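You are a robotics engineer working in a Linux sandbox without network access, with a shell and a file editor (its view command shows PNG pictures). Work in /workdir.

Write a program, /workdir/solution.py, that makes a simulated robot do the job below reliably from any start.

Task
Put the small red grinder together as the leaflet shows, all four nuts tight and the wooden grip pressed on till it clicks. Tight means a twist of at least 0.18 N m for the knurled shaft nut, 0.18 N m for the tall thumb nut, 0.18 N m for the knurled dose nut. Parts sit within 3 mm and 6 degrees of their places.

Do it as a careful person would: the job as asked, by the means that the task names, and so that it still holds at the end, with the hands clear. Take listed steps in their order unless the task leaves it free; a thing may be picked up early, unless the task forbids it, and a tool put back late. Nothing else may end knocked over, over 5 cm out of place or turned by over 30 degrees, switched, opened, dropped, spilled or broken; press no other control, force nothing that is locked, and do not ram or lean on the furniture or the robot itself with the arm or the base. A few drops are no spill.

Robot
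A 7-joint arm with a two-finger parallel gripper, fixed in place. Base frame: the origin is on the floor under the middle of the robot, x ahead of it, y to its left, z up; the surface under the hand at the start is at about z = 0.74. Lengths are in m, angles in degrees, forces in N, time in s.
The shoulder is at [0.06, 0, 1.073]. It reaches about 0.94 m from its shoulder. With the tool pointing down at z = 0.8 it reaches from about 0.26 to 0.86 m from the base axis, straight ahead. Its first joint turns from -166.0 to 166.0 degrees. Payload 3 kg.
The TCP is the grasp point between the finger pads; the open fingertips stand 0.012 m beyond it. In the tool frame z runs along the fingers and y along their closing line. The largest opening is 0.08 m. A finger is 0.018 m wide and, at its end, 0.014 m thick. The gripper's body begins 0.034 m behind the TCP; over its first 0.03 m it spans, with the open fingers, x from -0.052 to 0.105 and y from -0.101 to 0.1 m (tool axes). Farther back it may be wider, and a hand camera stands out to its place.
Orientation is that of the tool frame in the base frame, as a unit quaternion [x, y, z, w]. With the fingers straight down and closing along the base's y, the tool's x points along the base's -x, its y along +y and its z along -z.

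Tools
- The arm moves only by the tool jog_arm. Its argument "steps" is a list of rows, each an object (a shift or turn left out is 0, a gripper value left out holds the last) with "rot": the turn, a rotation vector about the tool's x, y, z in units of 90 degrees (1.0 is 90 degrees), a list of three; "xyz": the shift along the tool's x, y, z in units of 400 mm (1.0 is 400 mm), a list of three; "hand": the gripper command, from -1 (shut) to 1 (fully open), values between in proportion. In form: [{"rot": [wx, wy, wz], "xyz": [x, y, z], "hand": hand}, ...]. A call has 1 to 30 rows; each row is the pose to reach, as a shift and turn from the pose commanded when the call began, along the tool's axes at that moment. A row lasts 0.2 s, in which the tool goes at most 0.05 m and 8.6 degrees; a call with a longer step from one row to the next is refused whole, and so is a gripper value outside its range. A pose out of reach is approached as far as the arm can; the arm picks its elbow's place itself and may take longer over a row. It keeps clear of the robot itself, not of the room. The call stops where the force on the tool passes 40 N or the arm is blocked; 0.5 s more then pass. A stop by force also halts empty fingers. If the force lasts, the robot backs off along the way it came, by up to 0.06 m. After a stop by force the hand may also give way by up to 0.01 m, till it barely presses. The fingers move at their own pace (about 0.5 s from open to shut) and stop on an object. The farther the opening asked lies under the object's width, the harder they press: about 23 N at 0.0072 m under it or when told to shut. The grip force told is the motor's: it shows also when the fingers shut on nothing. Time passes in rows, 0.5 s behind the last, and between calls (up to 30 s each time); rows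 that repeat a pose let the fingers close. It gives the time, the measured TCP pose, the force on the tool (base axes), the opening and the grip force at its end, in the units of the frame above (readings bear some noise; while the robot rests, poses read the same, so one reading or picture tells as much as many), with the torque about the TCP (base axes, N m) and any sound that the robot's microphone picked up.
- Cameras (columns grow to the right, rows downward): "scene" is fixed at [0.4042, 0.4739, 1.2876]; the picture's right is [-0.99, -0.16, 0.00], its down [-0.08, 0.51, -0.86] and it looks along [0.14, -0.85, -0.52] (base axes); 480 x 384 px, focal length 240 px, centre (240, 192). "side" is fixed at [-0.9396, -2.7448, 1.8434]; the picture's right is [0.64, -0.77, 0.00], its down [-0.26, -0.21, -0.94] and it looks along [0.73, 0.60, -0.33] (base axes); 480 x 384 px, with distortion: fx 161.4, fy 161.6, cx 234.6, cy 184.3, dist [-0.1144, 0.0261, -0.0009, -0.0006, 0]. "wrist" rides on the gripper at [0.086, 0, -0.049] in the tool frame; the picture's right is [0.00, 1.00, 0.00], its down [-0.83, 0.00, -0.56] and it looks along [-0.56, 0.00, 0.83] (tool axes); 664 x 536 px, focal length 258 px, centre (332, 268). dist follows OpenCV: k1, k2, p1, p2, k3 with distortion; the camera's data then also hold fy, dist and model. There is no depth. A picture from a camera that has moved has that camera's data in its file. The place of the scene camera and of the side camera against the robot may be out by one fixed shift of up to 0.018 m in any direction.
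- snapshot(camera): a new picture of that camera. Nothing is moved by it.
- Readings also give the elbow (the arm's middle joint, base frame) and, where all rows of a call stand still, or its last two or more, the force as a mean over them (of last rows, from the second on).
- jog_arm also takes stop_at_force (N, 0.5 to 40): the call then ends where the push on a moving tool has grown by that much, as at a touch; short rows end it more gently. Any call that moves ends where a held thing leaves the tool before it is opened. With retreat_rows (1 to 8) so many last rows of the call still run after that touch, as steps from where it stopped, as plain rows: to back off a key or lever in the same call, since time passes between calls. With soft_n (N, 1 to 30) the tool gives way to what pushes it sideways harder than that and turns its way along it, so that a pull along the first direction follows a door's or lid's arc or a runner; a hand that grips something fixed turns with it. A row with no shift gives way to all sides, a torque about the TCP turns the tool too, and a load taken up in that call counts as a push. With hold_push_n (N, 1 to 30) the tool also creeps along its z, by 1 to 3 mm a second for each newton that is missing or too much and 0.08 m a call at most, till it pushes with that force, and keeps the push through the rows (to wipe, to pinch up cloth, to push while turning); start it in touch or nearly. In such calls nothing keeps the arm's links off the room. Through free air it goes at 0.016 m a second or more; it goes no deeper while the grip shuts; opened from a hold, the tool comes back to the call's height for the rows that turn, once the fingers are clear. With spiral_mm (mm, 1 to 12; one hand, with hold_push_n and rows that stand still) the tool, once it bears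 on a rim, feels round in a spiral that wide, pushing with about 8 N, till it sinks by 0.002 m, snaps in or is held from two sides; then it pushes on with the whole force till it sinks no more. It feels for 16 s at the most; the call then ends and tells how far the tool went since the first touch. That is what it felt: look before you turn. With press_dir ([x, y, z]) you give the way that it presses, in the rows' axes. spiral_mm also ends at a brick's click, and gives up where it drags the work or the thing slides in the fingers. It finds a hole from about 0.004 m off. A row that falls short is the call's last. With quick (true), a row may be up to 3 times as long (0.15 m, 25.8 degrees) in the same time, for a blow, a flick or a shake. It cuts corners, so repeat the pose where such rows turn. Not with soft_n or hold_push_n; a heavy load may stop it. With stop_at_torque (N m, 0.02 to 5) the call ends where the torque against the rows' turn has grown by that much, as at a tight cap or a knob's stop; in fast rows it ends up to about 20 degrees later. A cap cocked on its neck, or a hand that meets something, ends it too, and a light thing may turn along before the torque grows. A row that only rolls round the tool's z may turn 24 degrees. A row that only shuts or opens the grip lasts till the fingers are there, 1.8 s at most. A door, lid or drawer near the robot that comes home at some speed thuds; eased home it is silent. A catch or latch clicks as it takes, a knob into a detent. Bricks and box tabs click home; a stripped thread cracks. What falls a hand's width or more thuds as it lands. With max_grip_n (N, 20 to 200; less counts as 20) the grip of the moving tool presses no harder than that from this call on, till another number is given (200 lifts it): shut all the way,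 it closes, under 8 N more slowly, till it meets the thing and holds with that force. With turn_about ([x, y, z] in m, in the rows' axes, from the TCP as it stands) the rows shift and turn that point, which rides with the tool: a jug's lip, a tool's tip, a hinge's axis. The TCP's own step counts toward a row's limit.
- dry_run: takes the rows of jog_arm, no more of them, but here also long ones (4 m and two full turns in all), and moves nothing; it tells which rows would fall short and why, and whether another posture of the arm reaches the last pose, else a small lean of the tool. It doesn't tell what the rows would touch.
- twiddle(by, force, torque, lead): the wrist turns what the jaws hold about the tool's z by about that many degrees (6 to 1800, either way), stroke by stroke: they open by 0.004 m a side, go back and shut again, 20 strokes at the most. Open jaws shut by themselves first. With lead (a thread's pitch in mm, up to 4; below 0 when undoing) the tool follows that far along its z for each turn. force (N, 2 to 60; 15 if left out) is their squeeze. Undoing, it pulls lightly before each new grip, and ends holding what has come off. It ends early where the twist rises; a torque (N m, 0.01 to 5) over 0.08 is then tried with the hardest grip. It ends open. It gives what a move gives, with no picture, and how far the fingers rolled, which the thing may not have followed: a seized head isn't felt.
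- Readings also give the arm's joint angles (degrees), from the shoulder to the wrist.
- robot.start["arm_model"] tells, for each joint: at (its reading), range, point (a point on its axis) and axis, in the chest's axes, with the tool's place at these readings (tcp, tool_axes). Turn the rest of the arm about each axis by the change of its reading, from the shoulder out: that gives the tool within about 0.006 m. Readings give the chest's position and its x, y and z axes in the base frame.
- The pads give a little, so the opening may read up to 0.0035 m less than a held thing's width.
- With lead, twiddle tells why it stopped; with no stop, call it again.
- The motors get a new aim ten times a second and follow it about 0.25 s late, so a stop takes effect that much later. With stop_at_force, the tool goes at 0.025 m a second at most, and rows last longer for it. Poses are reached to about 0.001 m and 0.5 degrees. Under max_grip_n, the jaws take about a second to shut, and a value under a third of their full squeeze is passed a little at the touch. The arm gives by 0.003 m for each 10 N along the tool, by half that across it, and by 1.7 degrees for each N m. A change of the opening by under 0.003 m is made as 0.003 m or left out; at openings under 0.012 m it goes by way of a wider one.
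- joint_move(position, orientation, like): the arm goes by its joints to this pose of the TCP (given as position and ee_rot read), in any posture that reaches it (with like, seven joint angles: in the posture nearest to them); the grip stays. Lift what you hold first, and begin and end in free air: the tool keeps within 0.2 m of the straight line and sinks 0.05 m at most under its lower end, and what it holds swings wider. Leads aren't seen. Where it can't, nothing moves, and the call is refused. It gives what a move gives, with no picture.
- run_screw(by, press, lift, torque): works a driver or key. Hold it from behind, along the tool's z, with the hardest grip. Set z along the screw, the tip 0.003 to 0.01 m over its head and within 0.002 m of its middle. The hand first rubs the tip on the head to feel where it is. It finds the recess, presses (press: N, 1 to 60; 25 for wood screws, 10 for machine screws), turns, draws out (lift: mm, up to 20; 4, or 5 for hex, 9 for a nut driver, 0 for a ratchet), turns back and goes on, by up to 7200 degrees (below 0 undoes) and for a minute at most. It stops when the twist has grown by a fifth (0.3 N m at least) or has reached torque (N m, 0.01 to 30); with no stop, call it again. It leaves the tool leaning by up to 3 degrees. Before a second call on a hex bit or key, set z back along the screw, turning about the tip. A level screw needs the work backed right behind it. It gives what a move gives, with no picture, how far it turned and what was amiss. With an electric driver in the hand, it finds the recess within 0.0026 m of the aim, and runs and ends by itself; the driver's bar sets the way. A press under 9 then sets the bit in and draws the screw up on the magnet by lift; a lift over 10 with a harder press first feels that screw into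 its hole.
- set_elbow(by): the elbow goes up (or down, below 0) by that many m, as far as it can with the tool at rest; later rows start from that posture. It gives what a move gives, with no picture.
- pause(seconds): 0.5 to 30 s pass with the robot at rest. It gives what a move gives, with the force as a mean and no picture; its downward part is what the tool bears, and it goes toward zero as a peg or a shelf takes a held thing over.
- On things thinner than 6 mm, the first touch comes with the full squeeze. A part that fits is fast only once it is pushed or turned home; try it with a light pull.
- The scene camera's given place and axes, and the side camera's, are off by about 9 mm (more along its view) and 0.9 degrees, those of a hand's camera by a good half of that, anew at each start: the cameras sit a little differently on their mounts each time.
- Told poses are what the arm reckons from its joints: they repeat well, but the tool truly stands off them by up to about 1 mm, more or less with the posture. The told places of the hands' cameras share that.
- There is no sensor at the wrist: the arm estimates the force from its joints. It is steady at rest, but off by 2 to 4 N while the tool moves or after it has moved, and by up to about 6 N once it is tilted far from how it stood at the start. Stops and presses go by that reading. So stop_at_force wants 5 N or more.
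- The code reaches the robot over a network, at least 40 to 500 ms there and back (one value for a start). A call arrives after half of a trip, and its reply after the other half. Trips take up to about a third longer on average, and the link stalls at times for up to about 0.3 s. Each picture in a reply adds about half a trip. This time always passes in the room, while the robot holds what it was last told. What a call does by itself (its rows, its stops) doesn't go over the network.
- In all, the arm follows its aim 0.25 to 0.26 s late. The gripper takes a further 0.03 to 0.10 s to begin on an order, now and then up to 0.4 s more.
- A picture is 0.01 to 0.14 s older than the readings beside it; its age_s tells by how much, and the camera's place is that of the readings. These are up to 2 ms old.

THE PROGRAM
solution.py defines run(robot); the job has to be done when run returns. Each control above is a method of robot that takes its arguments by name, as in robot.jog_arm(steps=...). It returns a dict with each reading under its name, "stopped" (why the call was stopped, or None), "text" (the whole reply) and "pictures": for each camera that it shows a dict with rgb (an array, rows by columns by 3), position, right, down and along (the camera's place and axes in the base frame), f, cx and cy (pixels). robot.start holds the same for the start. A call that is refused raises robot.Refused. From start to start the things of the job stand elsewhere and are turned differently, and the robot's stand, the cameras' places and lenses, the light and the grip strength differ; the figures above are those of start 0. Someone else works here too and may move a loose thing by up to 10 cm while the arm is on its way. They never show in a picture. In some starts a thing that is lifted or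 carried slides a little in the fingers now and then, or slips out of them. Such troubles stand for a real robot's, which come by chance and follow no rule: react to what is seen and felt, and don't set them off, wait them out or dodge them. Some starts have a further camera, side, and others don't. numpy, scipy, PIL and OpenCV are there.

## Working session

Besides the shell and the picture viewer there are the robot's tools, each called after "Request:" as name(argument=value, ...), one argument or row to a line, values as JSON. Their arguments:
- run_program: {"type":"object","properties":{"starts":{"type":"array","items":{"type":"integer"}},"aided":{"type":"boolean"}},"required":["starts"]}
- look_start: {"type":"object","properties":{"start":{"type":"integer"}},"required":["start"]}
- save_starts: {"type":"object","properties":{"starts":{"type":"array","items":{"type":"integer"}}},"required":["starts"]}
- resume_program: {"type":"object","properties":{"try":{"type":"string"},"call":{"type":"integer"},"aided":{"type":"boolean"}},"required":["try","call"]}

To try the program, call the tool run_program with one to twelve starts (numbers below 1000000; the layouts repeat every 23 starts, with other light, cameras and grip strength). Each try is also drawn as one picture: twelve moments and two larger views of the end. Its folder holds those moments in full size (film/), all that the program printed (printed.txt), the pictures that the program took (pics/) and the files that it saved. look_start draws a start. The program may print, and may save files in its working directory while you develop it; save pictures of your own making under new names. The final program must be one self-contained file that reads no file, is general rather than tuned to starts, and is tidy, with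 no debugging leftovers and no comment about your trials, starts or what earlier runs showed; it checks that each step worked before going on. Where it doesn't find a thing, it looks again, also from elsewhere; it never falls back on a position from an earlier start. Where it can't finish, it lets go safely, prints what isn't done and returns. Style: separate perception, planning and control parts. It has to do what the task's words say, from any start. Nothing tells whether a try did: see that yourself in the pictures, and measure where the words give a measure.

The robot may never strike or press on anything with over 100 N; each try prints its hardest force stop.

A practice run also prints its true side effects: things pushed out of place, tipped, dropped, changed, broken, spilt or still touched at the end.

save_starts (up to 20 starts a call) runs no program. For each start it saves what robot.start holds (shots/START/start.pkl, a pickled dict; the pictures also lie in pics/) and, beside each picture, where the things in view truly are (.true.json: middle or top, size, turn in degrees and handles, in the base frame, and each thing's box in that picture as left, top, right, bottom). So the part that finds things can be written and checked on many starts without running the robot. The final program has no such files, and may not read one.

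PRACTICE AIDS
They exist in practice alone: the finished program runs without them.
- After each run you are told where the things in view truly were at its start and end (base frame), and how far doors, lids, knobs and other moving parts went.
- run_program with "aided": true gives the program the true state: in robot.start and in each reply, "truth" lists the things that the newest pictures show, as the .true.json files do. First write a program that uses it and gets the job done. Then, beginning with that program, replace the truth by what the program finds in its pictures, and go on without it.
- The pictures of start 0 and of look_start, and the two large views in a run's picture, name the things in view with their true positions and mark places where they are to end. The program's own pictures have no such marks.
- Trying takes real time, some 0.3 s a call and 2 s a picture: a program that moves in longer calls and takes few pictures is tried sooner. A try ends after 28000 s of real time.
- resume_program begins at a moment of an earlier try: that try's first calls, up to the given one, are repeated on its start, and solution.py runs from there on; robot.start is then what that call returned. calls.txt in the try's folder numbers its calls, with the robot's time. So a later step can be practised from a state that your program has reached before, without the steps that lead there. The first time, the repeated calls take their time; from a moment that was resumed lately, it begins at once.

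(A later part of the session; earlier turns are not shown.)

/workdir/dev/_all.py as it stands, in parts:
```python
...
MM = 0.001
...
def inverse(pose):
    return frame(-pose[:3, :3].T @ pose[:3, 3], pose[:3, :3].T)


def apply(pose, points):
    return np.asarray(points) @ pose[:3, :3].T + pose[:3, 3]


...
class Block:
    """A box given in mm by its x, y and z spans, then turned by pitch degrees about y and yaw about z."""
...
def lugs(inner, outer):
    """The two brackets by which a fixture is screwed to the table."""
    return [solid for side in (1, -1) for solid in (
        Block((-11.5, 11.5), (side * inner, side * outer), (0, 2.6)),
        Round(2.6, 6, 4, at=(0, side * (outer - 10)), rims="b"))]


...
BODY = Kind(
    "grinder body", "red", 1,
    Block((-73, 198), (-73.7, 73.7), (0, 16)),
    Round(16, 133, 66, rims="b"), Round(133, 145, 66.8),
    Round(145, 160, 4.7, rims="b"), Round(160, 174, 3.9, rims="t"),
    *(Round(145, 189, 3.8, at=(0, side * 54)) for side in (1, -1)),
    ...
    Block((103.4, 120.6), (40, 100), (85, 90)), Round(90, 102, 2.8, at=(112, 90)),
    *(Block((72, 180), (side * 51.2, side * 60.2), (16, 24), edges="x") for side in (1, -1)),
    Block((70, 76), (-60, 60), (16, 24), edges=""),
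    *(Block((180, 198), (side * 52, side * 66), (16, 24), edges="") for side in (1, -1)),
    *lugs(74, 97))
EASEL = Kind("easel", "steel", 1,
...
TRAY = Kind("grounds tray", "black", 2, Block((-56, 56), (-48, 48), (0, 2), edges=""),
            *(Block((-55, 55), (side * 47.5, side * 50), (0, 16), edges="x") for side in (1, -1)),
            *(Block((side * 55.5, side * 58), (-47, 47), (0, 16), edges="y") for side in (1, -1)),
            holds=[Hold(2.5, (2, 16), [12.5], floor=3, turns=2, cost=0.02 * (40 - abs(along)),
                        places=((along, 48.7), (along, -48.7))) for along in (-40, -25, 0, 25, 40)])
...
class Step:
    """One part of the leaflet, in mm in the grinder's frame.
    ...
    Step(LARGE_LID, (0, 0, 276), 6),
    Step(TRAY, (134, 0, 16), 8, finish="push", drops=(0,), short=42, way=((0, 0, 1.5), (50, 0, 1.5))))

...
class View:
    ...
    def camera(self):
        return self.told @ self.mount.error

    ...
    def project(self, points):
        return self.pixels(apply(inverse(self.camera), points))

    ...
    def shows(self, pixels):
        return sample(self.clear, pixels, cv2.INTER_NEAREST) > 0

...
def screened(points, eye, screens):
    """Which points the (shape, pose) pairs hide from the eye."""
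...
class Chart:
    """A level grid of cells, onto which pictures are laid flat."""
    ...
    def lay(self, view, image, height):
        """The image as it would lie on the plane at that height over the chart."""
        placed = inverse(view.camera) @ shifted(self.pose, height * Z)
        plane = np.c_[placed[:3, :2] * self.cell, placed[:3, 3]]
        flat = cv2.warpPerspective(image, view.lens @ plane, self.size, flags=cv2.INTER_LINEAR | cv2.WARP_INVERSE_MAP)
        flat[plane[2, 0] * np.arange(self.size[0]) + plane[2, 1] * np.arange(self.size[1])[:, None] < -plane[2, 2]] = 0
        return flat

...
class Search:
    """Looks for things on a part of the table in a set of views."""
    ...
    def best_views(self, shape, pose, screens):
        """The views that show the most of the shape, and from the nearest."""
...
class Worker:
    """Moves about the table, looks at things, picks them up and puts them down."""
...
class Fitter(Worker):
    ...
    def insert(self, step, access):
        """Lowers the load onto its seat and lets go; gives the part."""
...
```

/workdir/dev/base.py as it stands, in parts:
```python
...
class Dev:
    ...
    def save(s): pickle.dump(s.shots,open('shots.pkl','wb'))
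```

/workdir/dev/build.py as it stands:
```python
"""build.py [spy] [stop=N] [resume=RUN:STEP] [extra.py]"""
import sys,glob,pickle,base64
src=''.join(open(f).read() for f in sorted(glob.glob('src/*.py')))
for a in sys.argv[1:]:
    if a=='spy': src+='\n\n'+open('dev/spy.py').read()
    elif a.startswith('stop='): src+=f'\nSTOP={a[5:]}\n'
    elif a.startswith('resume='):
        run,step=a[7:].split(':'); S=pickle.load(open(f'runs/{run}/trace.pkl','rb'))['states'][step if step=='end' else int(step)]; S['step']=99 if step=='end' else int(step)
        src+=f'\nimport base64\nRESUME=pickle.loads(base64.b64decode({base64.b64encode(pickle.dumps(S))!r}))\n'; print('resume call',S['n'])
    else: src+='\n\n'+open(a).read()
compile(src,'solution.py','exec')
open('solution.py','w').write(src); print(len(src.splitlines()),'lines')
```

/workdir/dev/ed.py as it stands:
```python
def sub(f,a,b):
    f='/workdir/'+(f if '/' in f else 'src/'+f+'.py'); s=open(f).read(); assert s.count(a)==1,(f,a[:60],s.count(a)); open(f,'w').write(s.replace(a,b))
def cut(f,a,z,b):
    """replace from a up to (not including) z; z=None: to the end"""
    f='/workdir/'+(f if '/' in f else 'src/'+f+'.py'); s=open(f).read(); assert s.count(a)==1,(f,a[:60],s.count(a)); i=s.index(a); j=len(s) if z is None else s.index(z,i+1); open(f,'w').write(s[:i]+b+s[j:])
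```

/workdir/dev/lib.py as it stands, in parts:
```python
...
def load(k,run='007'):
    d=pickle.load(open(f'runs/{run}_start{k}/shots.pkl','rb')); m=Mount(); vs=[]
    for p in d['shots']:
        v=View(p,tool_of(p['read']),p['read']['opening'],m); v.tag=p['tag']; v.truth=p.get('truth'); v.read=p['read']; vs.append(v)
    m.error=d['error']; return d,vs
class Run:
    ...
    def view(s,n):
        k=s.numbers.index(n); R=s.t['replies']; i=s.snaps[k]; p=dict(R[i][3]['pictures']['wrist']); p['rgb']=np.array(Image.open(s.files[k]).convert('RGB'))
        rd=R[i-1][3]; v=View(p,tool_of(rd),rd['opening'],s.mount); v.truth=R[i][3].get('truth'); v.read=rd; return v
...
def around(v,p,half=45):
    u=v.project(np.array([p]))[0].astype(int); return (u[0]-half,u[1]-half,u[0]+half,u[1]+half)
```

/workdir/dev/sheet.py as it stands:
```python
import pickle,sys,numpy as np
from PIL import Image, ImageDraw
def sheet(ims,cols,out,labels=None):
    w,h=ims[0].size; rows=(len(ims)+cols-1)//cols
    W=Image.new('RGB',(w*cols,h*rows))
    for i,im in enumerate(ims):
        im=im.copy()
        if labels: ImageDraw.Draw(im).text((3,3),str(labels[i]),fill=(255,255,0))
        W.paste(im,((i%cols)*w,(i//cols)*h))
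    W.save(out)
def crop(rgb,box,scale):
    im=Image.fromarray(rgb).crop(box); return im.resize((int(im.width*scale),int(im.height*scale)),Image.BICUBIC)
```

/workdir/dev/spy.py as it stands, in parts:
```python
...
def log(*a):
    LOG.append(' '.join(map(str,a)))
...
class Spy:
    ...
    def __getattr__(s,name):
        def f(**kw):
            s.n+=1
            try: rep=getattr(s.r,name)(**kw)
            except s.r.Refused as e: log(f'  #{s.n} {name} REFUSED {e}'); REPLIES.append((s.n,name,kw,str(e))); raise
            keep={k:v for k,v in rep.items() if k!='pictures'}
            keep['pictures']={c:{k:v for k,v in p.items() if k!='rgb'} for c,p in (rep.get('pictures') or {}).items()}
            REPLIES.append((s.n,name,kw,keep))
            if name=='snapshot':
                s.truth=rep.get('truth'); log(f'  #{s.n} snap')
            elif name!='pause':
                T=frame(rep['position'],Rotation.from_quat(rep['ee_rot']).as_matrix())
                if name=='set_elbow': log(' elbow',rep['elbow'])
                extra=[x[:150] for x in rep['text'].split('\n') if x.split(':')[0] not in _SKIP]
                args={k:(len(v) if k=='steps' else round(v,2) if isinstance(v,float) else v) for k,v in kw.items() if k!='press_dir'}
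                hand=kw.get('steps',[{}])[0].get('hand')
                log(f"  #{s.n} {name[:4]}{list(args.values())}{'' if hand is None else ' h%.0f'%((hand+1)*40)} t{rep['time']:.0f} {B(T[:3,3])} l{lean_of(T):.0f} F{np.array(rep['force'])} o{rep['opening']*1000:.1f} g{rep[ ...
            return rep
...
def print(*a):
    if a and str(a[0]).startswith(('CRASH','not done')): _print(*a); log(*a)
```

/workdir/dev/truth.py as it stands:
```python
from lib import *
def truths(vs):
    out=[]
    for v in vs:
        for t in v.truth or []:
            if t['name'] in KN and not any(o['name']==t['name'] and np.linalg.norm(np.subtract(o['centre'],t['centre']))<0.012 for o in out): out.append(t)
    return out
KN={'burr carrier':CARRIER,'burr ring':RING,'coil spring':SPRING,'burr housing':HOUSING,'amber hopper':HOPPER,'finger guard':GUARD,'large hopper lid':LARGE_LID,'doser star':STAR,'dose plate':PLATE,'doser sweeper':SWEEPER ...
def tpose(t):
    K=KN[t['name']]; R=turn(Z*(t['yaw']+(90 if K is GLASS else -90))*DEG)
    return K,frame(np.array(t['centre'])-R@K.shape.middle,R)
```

View /workdir/v/a.png

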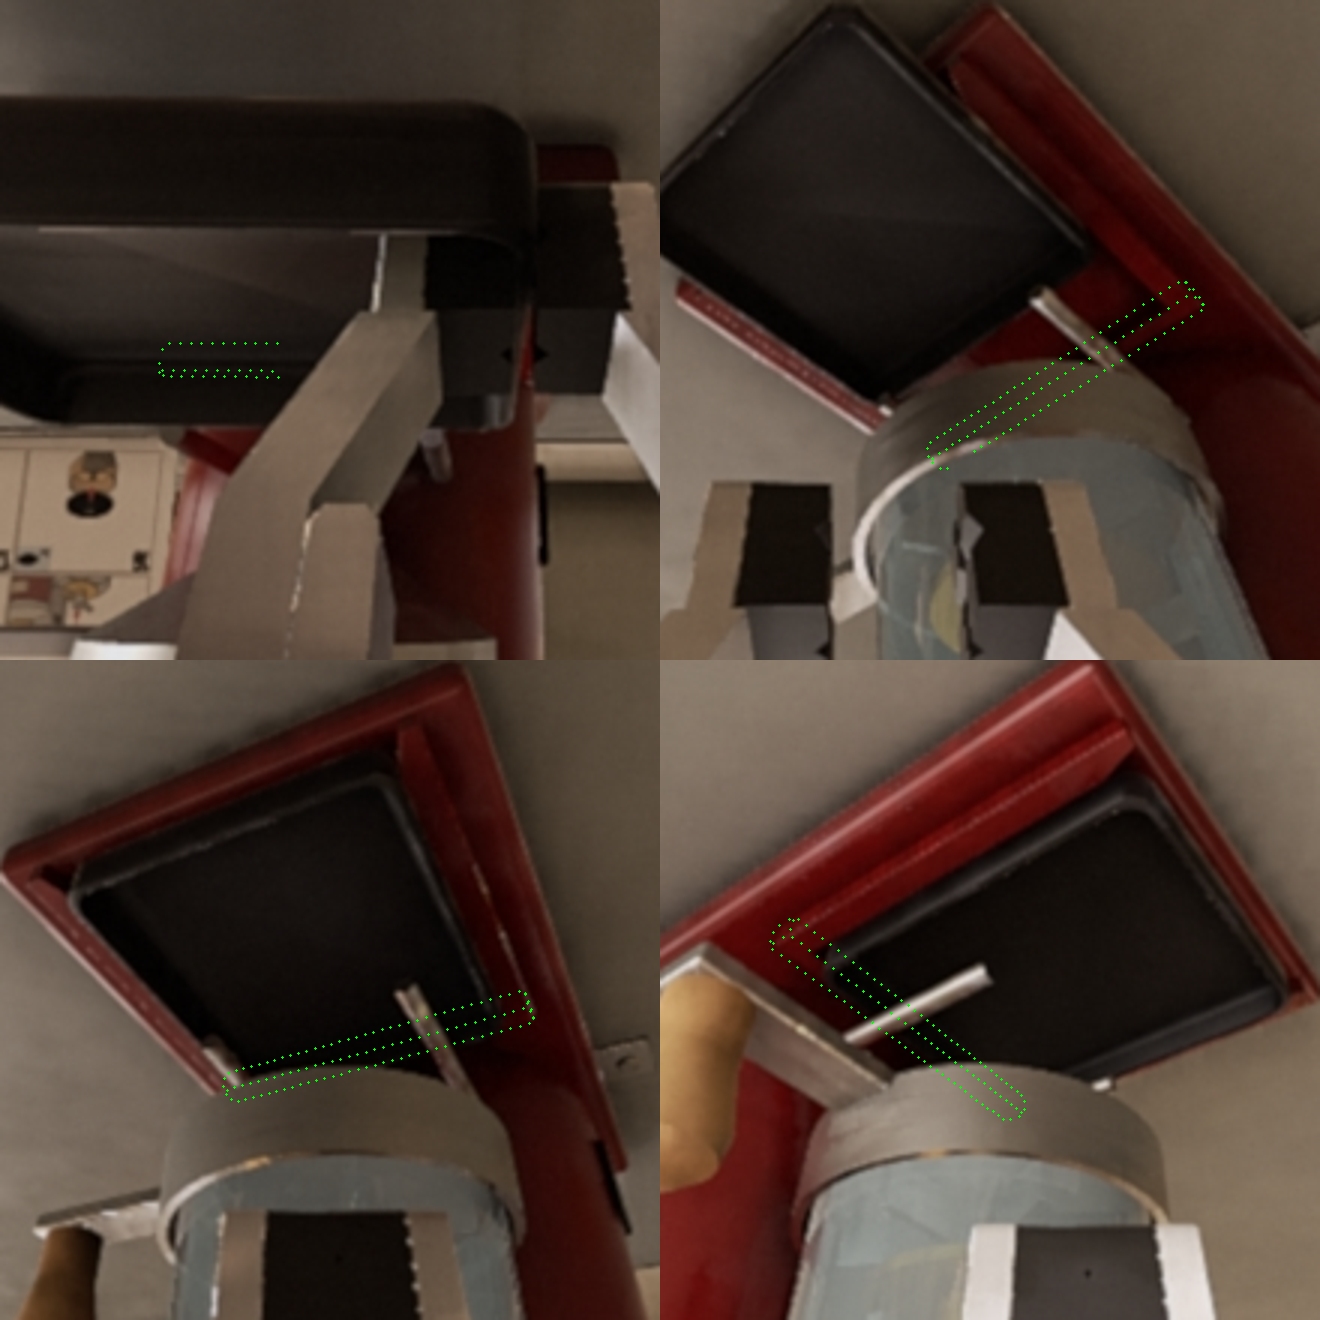

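```bash
cd /workdir && cat > dev/t.py <<'E'
from lib import *
c=[]
for k in range(12):
    d,vs=load(k); body=d['body']
    pts=apply(body,np.array([[76,y,24] for y in range(-50,51,10)])*MM)
    for v in vs:
        e=apply(inverse(body),v.camera[:3,3])*1000
        vis=(v.shows(v.project(pts))&~screened(pts+MM*Z,v.camera[:3,3],[(BODY.shape,body)])).mean()
        if vis>.3:
            ch=Chart(body,(0.04,-0.08),(0.21,0.08),0.4*MM); im=ch.lay(v,v.rgb,24*MM)
            c.append((vis/np.linalg.norm(e-[76,0,24]),k,e.round(),im))
c.sort(key=lambda x:-x[0]); ims=[]
for s,k,e,im in c[:6]:
    im=(255*(im/255.)**.5).astype(np.uint8).copy()
    for x in (70,80,190,200): cv2.line(im,(int((x-40)/.4),0),(int((x-40)/.4),60),(0,255,0),1); cv2.line(im,(int((x-40)/.4),340),(int((x-40)/.4),400),(0,255,0),1)
    ims.append(Image.fromarray(im)); print(k,e)
sheet(ims,3,'v/a.png')
E
python3 dev/t.py
```

```text
10 [ 16. 157. 357.]
5 [ -7. 144. 352.]
1 [ -2. 167. 350.]
8 [ 32. -63. 358.]
0 [188. 247. 352.]
3 [186. 256. 347.]
```

View /workdir/v/a.png

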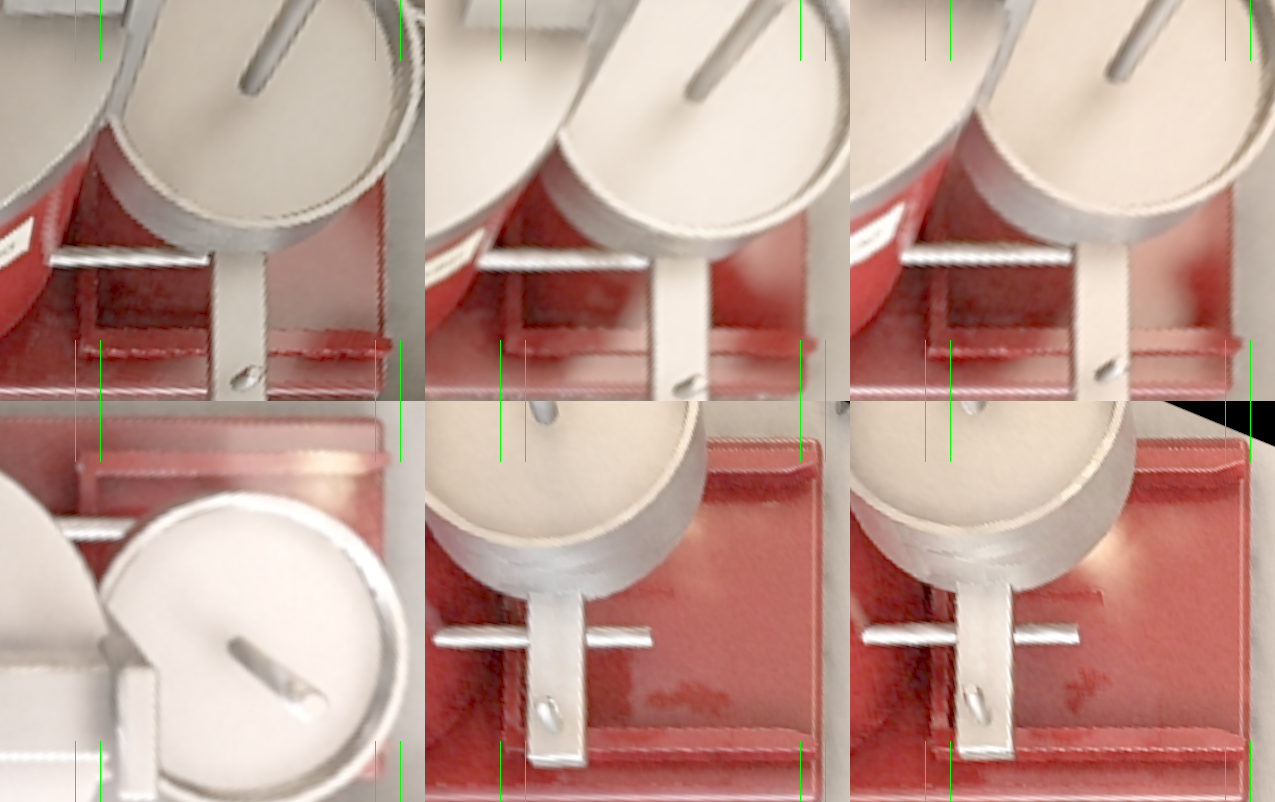

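```bash
cd /workdir && python3 - <<'E'
import sys; sys.path.insert(0,'dev')
from ed import *
cut('b_kit','    *(Block((72, 180), (side * 51.2','    *lugs(74, 97))','''    *(Block((72, 184), (side * 51.2, side * 60.2), (16, 24), edges="x") for side in (1, -1)),
    *(Block((184, 196), (side * 52, side * 60.2), (16, 24), edges="") for side in (1, -1)),
    Block((72, 79), (-60, 60), (16, 24), edges=""),
''')
sub('b_kit','Step(TRAY, (134, 0, 16), 8, finish="push", drops=(0,), short=42','Step(TRAY, (137, 0, 16), 8, finish="push", drops=(0,), short=39')
sub('dev/spy.py',"if k!='press_dir'}","if k not in ('press_dir','position','orientation','like')}")
sub('dev/spy.py',"""if name=='set_elbow': log(' elbow',rep['elbow'])
                ""","")
E
python3 dev/build.py spy
```

```text
2295 lines
```

Request:
run_program(
  starts=[0,1,2,3,4,5,6,7],
  aided=true,
)

```text
start 0: the program ran to its end; ended at 1445 s after 716 calls; force stops 1, the hardest at 40 N; side effects: none; picture: runs/014_start0/film.png
truly, at the start (base frame, m): burr carrier middle [0.608, -0.125, 0.747], turned 149.0 degrees; burr ring middle [0.589, 0.141, 0.744], turned 45.0 degrees; coil spring middle [0.673, 0.119, 0.747], turned -70.0 degrees; burr housing middle [0.786, 0.099, 0.765], turned -153.0 degrees; amber hopper middle [0.663, -0.304, 0.789], turned -133.0 degrees; finger guard middle [0.83, -0.152, 0.778], turned -142.0 degrees; large hopper lid middle [0.498, -0.509, 0.755], turned 138.0 degrees; doser star middle [0.447, -0.035, 0.75], turned 35.0 degrees; dose plate middle [0.332, -0.395, 0.747], turned -131.0 degrees; doser sweeper middle [0.143, -0.379, 0.746], turned -155.0 degrees; doser glass middle [0.322, -0.661, 0.779], turned 105.0 degrees; small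 doser lid middle [0.058, -0.482, 0.755], turned -107.0 degrees; grounds tray middle [0.258, -0.302, 0.748], turned -132.0 degrees; knurled shaft nut middle [0.788, -0.249, 0.747], turned 52.0 degrees; tall thumb nut middle [0.562, -0.184, 0.752], turned 13.0 degrees; tall thumb nut middle [0.63, 0.191, 0.751], turned -114.0 degrees
truly, at the end (base frame, m): burr carrier middle [0.526, -0.288, 0.892], turned -47.0 degrees; burr ring middle [0.527, -0.287, 0.897], turned -73.0 degrees; coil spring middle [0.566, -0.248, 0.896], turned -115.0 degrees; coil spring middle [0.488, -0.325, 0.896], turned 50.0 degrees; burr housing middle [0.527, -0.287, 0.923], turned 45.0 degrees; amber hopper middle [0.144, -0.611, 0.789], turned -133.0 degrees; finger guard middle [0.83, -0.152, 0.778], turned -142.0 degrees; large hopper lid middle [0.498, -0.509, 0.755], turned 138.0 degrees; doser star middle [0.447, -0.035, 0.75], turned 35.0 degrees; dose plate middle [0.332, -0.395, 0.747], turned -131.0 degrees; doser sweeper middle [0.143, -0.379, 0.746], turned -155.0 degrees; doser glass middle [0.322, -0.661, 0.779], turned 105.0 degrees; small doser lid middle [0.058, -0.482, 0.755], turned -107.0 degrees; grounds tray middle [0.258, -0.302, 0.748], turned -132.0 degrees; knurled shaft nut middle [0.527, -0.286, 0.909], turned -17.0 degrees; tall thumb nut middle [0.562, -0.184, 0.752], turned 13.0 degrees

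start 1: the program ran to its end; ended at 2440 s after 915 calls; force stops 1, the hardest at 40 N; side effects: none; picture: runs/014_start1/film.png
truly, at the start (base frame, m): burr carrier middle [0.497, 0.696, 0.747], turned -40.0 degrees; burr ring middle [0.309, 0.453, 0.744], turned 27.0 degrees; coil spring middle [0.09, 0.69, 0.751], turned 19.0 degrees; coil spring middle [0.227, 0.422, 0.761], turned -146.0 degrees; burr housing middle [0.229, 0.678, 0.765], turned -153.0 degrees; amber hopper middle [0.39, 0.555, 0.789], turned 46.0 degrees; finger guard middle [0.211, 0.818, 0.778], turned 54.0 degrees; large hopper lid middle [0.67, 0.396, 0.755], turned -46.0 degrees; doser star middle [0.54, 0.068, 0.75], turned 124.0 degrees; dose plate middle [0.564, 0.608, 0.747], turned 1.0 degrees; doser sweeper middle [0.596, 0.252, 0.746], turned -161.0 degrees; doser glass middle [0.742, 0.297, 0.779], turned -37.0 degrees; small doser lid middle [0.681, 0.1, 0.755], turned -134.0 degrees; grounds tray middle [0.487, 0.183, 0.748], turned 137.0 degrees; knurled shaft nut middle [0.01, 0.626, 0.747], turned -139.0 degrees; tall thumb nut middle [0.107, 0.467, 0.753], turned 23.0 degrees
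truly, at the end (base frame, m): burr carrier middle [0.5, 0.457, 0.892], turned 105.0 degrees; burr ring middle [0.499, 0.456, 0.897], turned 100.0 degrees; coil spring middle [0.537, 0.418, 0.896], turned -24.0 degrees; burr housing middle [0.499, 0.457, 0.912], turned -45.0 degrees; amber hopper middle [0.499, 0.456, 0.973], turned 31.0 degrees; large hopper lid middle [0.499, 0.456, 1.031], turned -92.0 degrees; doser star middle [0.419, 0.377, 0.85], turned -106.0 degrees; dose plate middle [0.419, 0.377, 0.867], turned 173.0 degrees; doser glass middle [0.418, 0.376, 0.879], turned -45.0 degrees; small doser lid middle [0.42, 0.377, 0.927], turned -90.0 degrees; grounds tray middle [0.402, 0.359, 0.764], turned 135.0 degrees; tall thumb nut middle [0.537, 0.418, 0.932], turned -9.0 degrees; tall thumb nut middle [0.46, 0.494, 0.932], turned -20.0 degrees; wooden lever grip middle [0.483, 0.313, 0.849], turned -49.0 degrees

start 2: the program ran to its end; ended at 2382 s after 916 calls; force stops 0; side effects: none; picture: runs/014_start2/film.png
truly, at the start (base frame, m): burr carrier middle [0.465, 0.543, 0.747], turned -65.0 degrees; burr ring middle [0.179, 0.741, 0.744], turned 167.0 degrees; coil spring middle [0.11, 0.554, 0.751], turned -53.0 degrees; coil spring middle [0.04, 0.564, 0.751], turned 145.0 degrees; burr housing middle [0.067, 0.78, 0.765], turned 52.0 degrees; amber hopper middle [0.333, 0.612, 0.789], turned -111.0 degrees; finger guard middle [0.211, 0.531, 0.778], turned 122.0 degrees; large hopper lid middle [0.551, 0.385, 0.755], turned 54.0 degrees; doser star middle [0.413, 0.323, 0.75], turned -8.0 degrees; dose plate middle [0.503, 0.221, 0.747], turned 162.0 degrees; doser sweeper middle [0.562, 0.177, 0.746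], turned 44.0 degrees; doser glass middle [0.638, 0.258, 0.779], turned -113.0 degrees; small doser lid middle [0.629, 0.051, 0.755], turned 68.0 degrees; grounds tray middle [0.345, 0.152, 0.748], turned -127.0 degrees; knurled shaft nut middle [0.16, 0.586, 0.747], turned 160.0 degrees; tall thumb nut middle [0.283, 0.707, 0.753], turned -1.0 degrees
truly, at the end (base frame, m): burr housing middle [0.358, 0.456, 0.912], turned -45.0 degrees; amber hopper middle [0.357, 0.455, 0.973], turned -137.0 degrees; large hopper lid middle [0.358, 0.456, 1.031], turned 149.0 degrees; doser glass middle [0.276, 0.375, 0.879], turned -46.0 degrees; small doser lid middle [0.278, 0.377, 0.927], turned 92.0 degrees; grounds tray middle [0.234, 0.331, 0.764], turned -44.0 degrees; wooden lever grip middle [0.342, 0.313, 0.849], turned -36.0 degrees

start 3: the program ran to its end; ended at 2526 s after 982 calls; force stops 0; side effects: none; picture: runs/014_start3/film.png
truly, at the start (base frame, m): burr carrier middle [0.624, 0.549, 0.747], turned -81.0 degrees; burr ring middle [0.695, 0.317, 0.744], turned 70.0 degrees; coil spring middle [0.707, 0.609, 0.751], turned 88.0 degrees; burr housing middle [0.555, 0.423, 0.765], turned -178.0 degrees; amber hopper middle [0.531, 0.312, 0.789], turned 179.0 degrees; finger guard middle [0.76, 0.477, 0.778], turned -52.0 degrees; large hopper lid middle [0.676, -0.038, 0.755], turned -61.0 degrees; doser star middle [0.772, 0.168, 0.75], turned 106.0 degrees; dose plate middle [0.528, -0.126, 0.747], turned 129.0 degrees; doser sweeper middle [0.525, -0.275, 0.746], turned 86.0 degrees; doser glass middle [0.668, -0.271, 0.779], turned -115.0 degrees; small doser lid middle [0.418, -0.292, 0.755], turned -139.0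 degrees; grounds tray middle [0.475, 0.014, 0.748], turned 115.0 degrees; knurled shaft nut middle [0.45, 0.626, 0.747], turned 10.0 degrees; tall thumb nut middle [0.44, 0.584, 0.751], turned -81.0 degrees; tall thumb nut middle [0.705, 0.391, 0.753], turned 107.0 degrees
truly, at the end (base frame, m): coil spring middle [0.625, 0.116, 0.896], turned 44.0 degrees; burr housing middle [0.625, 0.17, 0.912], turned -90.0 degrees; amber hopper middle [0.626, 0.17, 0.973], turned 149.0 degrees; large hopper lid middle [0.626, 0.169, 1.031], turned -81.0 degrees; doser star middle [0.513, 0.17, 0.85], turned -90.0 degrees; dose plate middle [0.513, 0.17, 0.867], turned 38.0 degrees; doser sweeper middle [0.513, 0.169, 0.88], turned 87.0 degrees; doser glass middle [0.511, 0.17, 0.879], turned -90.0 degrees; small doser lid middle [0.514, 0.17, 0.927], turned -89.0 degrees; grounds tray middle [0.488, 0.169, 0.764], turned 90.0 degrees; tall thumb nut middle [0.625, 0.116, 0.932], turned -39.0 degrees; tall thumb nut middle [0.625, 0.224, 0.932], turned -22.0 degrees; knurled dose nut middle [0.513, 0.17, 0.895], turned -106.0 degrees; wooden lever grip middle [0.513, 0.08, 0.849], turned -144.0 degrees

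start 4: the program ran to its end; ended at 1288 s after 601 calls; force stops 0; side effects: none; picture: runs/014_start4/film.png
truly, at the start (base frame, m): burr carrier middle [0.294, 0.534, 0.747], turned -133.0 degrees; burr ring middle [-0.055, 0.674, 0.744], turned -1.0 degrees; burr housing middle [0.181, 0.605, 0.765], turned -117.0 degrees; amber hopper middle [0.494, 0.578, 0.789], turned 104.0 degrees; finger guard middle [0.4, 0.686, 0.778], turned -53.0 degrees; large hopper lid middle [0.568, 0.347, 0.755], turned 36.0 degrees; doser star middle [0.477, 0.279, 0.75], turned -45.0 degrees; dose plate middle [0.619, 0.226, 0.747], turned -61.0 degrees; doser sweeper middle [0.523, 0.164, 0.746], turned 65.0 degrees; doser glass middle [0.726, 0.175, 0.779], turned 136.0 degrees; small doser lid middle [0.675, -0.001, 0.755], turned 33.0 degrees; grounds tray middle [0.41, 0.194, 0.748], turned -47.0 degrees; knurled shaft nut middle [0.302, 0.74, 0.747], turned 37.0 degrees; tall thumb nut middle [0.015, 0.62, 0.753], turned 174.0 degrees; tall thumb nut middle [0.181, 0.382, 0.753], turned 96.0 degrees; knurled dose nut middle [0.608, 0.119, 0.749], turned -120.0 degrees
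truly, at the end (base frame, m): burr carrier middle [0.427, 0.454, 0.892], turned -17.0 degrees; burr ring middle [0.427, 0.456, 0.897], turned -57.0 degrees; coil spring middle [0.389, 0.495, 0.896], turned 95.0 degrees; coil spring middle [0.465, 0.418, 0.896], turned 152.0 degrees; burr housing middle [0.428, 0.457, 0.922], turned 135.0 degrees; amber hopper middle [0.494, 0.578, 0.789], turned 104.0 degrees; finger guard middle [0.4, 0.686, 0.778], turned -53.0 degrees; large hopper lid middle [0.568, 0.347, 0.755], turned 36.0 degrees; doser star middle [0.477, 0.279, 0.75], turned -45.0 degrees; dose plate middle [0.619, 0.226, 0.747], turned -61.0 degrees; doser sweeper middle [0.523, 0.164, 0.746], turned 65.0 degrees; doser glass middle [0.726, 0.175, 0.779], turned 136.0 degrees; small doser lid middle [0.675, -0.001, 0.755], turned 33.0 degrees; grounds tray middle [0.41, 0.194, 0.748], turned -47.0 degrees; knurled shaft nut middle [0.428, 0.456, 0.909], turned 19.0 degrees; tall thumb nut middle [0.015, 0.62, 0.753], turned 174.0 degrees

start 5: the program ran to its end; ended at 1335 s after 636 calls; force stops 0; side effects: none; picture: runs/014_start5/film.png
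truly, at the start (base frame, m): burr carrier middle [0.208, 0.34, 0.747], turned -10.0 degrees; burr ring middle [0.52, 0.561, 0.744], turned 136.0 degrees; coil spring middle [0.088, 0.813, 0.751], turned 177.0 degrees; burr housing middle [0.157, 0.7, 0.765], turned 94.0 degrees; amber hopper middle [0.349, 0.554, 0.79], turned 141.0 degrees; finger guard middle [0.381, 0.74, 0.778], turned -5.0 degrees; large hopper lid middle [0.592, 0.374, 0.755], turned 152.0 degrees; doser star middle [0.502, 0.255, 0.75], turned -62.0 degrees; dose plate middle [0.566, 0.18, 0.747], turned -56.0 degrees; doser sweeper middle [0.825, 0.221, 0.746], turned -70.0 degrees; doser glass middle [0.725, 0.277, 0.779], turned 148.0 degrees; small doser lid middle [0.691, 0.022, 0.755], turned -140.0 degrees; grounds tray middle [0.435, 0.15, 0.748], turned -45.0 degrees; knurled shaft nut middle [-0.053, 0.694, 0.747], turned 3.0 degrees; tall thumb nut middle [0.047, 0.655, 0.753], turned 40.0 degrees; tall thumb nut middle [0.212, 0.51, 0.753], turned 134.0 degrees
truly, at the end (base frame, m): burr ring middle [0.428, 0.457, 0.897], turned 31.0 degrees; coil spring middle [0.39, 0.495, 0.896], turned -66.0 degrees; burr housing middle [0.427, 0.457, 0.922], turned 135.0 degrees; amber hopper middle [0.349, 0.554, 0.79], turned 141.0 degrees; finger guard middle [0.381, 0.74, 0.778], turned -5.0 degrees; large hopper lid middle [0.592, 0.374, 0.755], turned 152.0 degrees; doser star middle [0.502, 0.255, 0.75], turned -62.0 degrees; dose plate middle [0.566, 0.18, 0.747], turned -56.0 degrees; doser sweeper middle [0.825, 0.221, 0.746], turned -70.0 degrees; doser glass middle [0.725, 0.277, 0.779], turned 148.0 degrees; small doser lid middle [0.691, 0.022, 0.755], turned -140.0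 degrees; grounds tray middle [0.435, 0.15, 0.748], turned -45.0 degrees; knurled shaft nut middle [0.428, 0.456, 0.909], turned -36.0 degrees; tall thumb nut middle [0.047, 0.655, 0.753], turned 40.0 degrees; tall thumb nut middle [0.212, 0.51, 0.753], turned 134.0 degrees; knurled dose nut middle [0.583, 0.08, 0.749], turned 20.0 degrees

start 6: the program ran to its end; ended at 1463 s after 697 calls; force stops 0; side effects: deca bell is still touched; picture: runs/014_start6/film.png
truly, at the start (base frame, m): burr carrier middle [0.482, 0.058, 0.747], turned 43.0 degrees; burr ring middle [0.519, 0.474, 0.744], turned -26.0 degrees; coil spring middle [0.575, 0.364, 0.751], turned -16.0 degrees; coil spring middle [0.711, 0.181, 0.751], turned -145.0 degrees; burr housing middle [0.778, 0.456, 0.765], turned -179.0 degrees; amber hopper middle [0.811, 0.161, 0.789], turned -2.0 degrees; finger guard middle [0.792, 0.321, 0.778], turned 42.0 degrees; large hopper lid middle [0.867, -0.014, 0.755], turned 104.0 degrees; doser star middle [0.672, -0.137, 0.75], turned -63.0 degrees; dose plate middle [0.471, -0.255, 0.747], turned -6.0 degrees; doser sweeper middle [0.778, -0.125, 0.746], turned -161.0 degrees; doser glass middle [0.765, -0.296, 0.779], turned 137.0 degrees; small doser lid middle [0.565, -0.308, 0.755], turned 6.0 degrees; grounds tray middle [0.532, -0.145, 0.748], turned -101.0 degrees; knurled shaft nut middle [0.689, 0.264, 0.747], turned 117.0 degrees; tall thumb nut middle [0.511, 0.443, 0.755], turned -45.0 degrees
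truly, at the end (base frame, m): burr carrier middle [0.726, 0.019, 0.892], turned 59.0 degrees; burr ring middle [0.725, 0.02, 0.897], turned -77.0 degrees; coil spring middle [0.725, -0.034, 0.896], turned -47.0 degrees; burr housing middle [0.725, 0.02, 0.951], turned 85.0 degrees; amber hopper middle [0.811, 0.161, 0.789], turned -2.0 degrees; finger guard middle [0.792, 0.321, 0.778], turned 42.0 degrees; large hopper lid middle [0.527, -0.48, 0.755], turned -76.0 degrees; doser star middle [0.672, -0.137, 0.75], turned -63.0 degrees; dose plate middle [0.471, -0.255, 0.747], turned -6.0 degrees; doser sweeper middle [0.778, -0.125, 0.746], turned -161.0 degrees; doser glass middle [0.765, -0.296, 0.779], turned 137.0 degrees; small doser lid middle [0.565, -0.308, 0.755], turned 6.0 degrees; grounds tray middle [0.532, -0.145, 0.748], turned -101.0 degrees; tall thumb nut middle [0.616, 0.216, 0.752], turned 0.0 degrees; tall thumb nut middle [0.552, 0.16, 0.753], turned -179.0 degrees; knurled dose nut middle [0.489, -0.025, 0.749], turned 178.0 degrees

start 7: the program ran to its end; ended at 1415 s after 655 calls; force stops 0; side effects: none; picture: runs/014_start7/film.png
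truly, at the start (base frame, m): burr carrier middle [0.571, 0.487, 0.747], turned 19.0 degrees; burr ring middle [0.792, 0.369, 0.744], turned 167.0 degrees; coil spring middle [0.353, 0.307, 0.751], turned 141.0 degrees; coil spring middle [0.479, 0.328, 0.751], turned 173.0 degrees; burr housing middle [0.487, 0.625, 0.765], turned 140.0 degrees; amber hopper middle [0.655, 0.32, 0.792], turned -90.0 degrees; finger guard middle [0.771, 0.181, 0.778], turned -88.0 degrees; large hopper lid middle [0.68, -0.032, 0.755], turned -27.0 degrees; doser star middle [0.537, -0.02, 0.75], turned -85.0 degrees; dose plate middle [0.611, -0.358, 0.747], turned -8.0 degrees; doser sweeper middle [0.563, -0.224, 0.746], turned -9.0 degrees; doser glass middle [0.699, -0.186, 0.779], turned 124.0 degrees; small doser lid middle [0.51, -0.397, 0.755], turned 4.0 degrees; grounds tray middle [0.424, -0.073, 0.748], turned -88.0 degrees; knurled shaft nut middle [0.803, 0.296, 0.747], turned -126.0 degrees; tall thumb nut middle [0.717, 0.415, 0.753], turned -61.0 degrees
truly, at the end (base frame, m): burr carrier middle [0.624, 0.119, 0.892], turned -59.0 degrees; burr ring middle [0.626, 0.119, 0.897], turned -54.0 degrees; coil spring middle [0.625, 0.175, 0.896], turned 149.0 degrees; coil spring middle [0.626, 0.066, 0.896], turned 142.0 degrees; burr housing middle [0.626, 0.121, 0.922], turned 90.0 degrees; amber hopper middle [0.655, 0.32, 0.792], turned -90.0 degrees; finger guard middle [0.771, 0.181, 0.778], turned -88.0 degrees; large hopper lid middle [0.68, -0.032, 0.755], turned -27.0 degrees; doser star middle [0.537, -0.02, 0.75], turned -85.0 degrees; dose plate middle [0.611, -0.358, 0.747], turned -8.0 degrees; doser sweeper middle [0.563, -0.224, 0.746],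 turned -9.0 degrees; doser glass middle [0.699, -0.186, 0.779], turned 124.0 degrees; small doser lid middle [0.51, -0.397, 0.755], turned 4.0 degrees; grounds tray middle [0.424, -0.073, 0.748], turned -88.0 degrees; knurled shaft nut middle [0.625, 0.12, 0.909], turned -98.0 degrees; tall thumb nut middle [0.717, 0.415, 0.753], turned -61.0 degrees
```

```bash
cd /workdir; for k in 0 1 2 3 4 5 6 7; do echo "--- $k"; grep -E '^== step|SETBACK|ABORT|CRASH|not done' runs/014_start$k/log.txt | awk '/^== step/{s=$3; next} {printf "%s:%s\n", s, $0}' | sed 's/ SETBACK//' | uniq -c | sed 's/  */ /g' | tr '\n' ';'; echo; done
```

```text
--- 0
 11 5: the burr housing does not sit right; 1 5:ABORT;
--- 1
 1 4: something is not where it was; 1 11: the dose nut has slipped;
--- 2
 1 10: the sweeper does not sit right; 1 18: something is in the way to the grounds tray; 1 18: the grounds tray does not sit right; 2 18: the arm was stopped on its way; 6 18: there is no free way; 1 18:ABORT;
--- 3
 2 8: the doser star has shifted in the fingers; 1 10: the sweeper does not sit right; 1 13: the wooden grip is not where it was; 1 14: the small lid is not where it was; 1 14: something is not where it was;
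--- 4
 1 1: the burr ring is not where it was; 1 1: something is not where it was; 7 5: the burr housing does not sit right; 1 5: the burr housing does not go in; 1 5: the burr housing does not sit right; 1 5:ABORT;
--- 5
 11 5: the burr housing does not sit right; 1 5:ABORT;
--- 6
 3 5: the burr housing does not sit right; 1 5: the burr housing does not go in; 1 5: the burr housing does not sit right; 1 5: the arm was stopped on its way; 3 5: the burr housing does not sit right; 2 5: the burr housing cannot be placed as it is held; 1 5:ABORT;
--- 7
 11 5: the burr housing does not sit right; 1 5:ABORT;
```

```bash
cd /workdir && cat > dev/t.py <<'E'
from truth import *
ims=[]
for k in (0,4,5,7,1,10):
    d,vs=load(k); t=[t for t in truths(vs) if t['name']=='burr housing'][0]; K,T=tpose(t)
    S=Search(d['body'],vs); 
    for v in S.best_views(K.shape,T,[])[:2]:
        ch=Chart(T,(-.066,-.066),(.066,.066),0.6*MM); ims.append(Image.fromarray(ch.lay(v,v.rgb,34*MM)))
sheet(ims,6,'v/a.png')
r=Run('014_start0'); 
n0=r.states[5]['n']; ns=[n for n in r.numbers if n>n0][:8]; ims=[]
for n in ns:
    v=r.view(n); t=[t for t in v.truth if t['name']=='burr housing'][0]; ims.append(crop(v.rgb,around(v,np.array(t['centre']),100),1.6))
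sheet(ims,4,'v/b.png')
a,b=Image.open('v/a.png'),Image.open('v/b.png'); W=Image.new('RGB',(max(a.width,b.width),a.height+b.height)); W.paste(a,(0,0)); W.paste(b,(0,a.height)); W.save('v/a.png')
E
python3 dev/t.py
```

```text
(no output)
```

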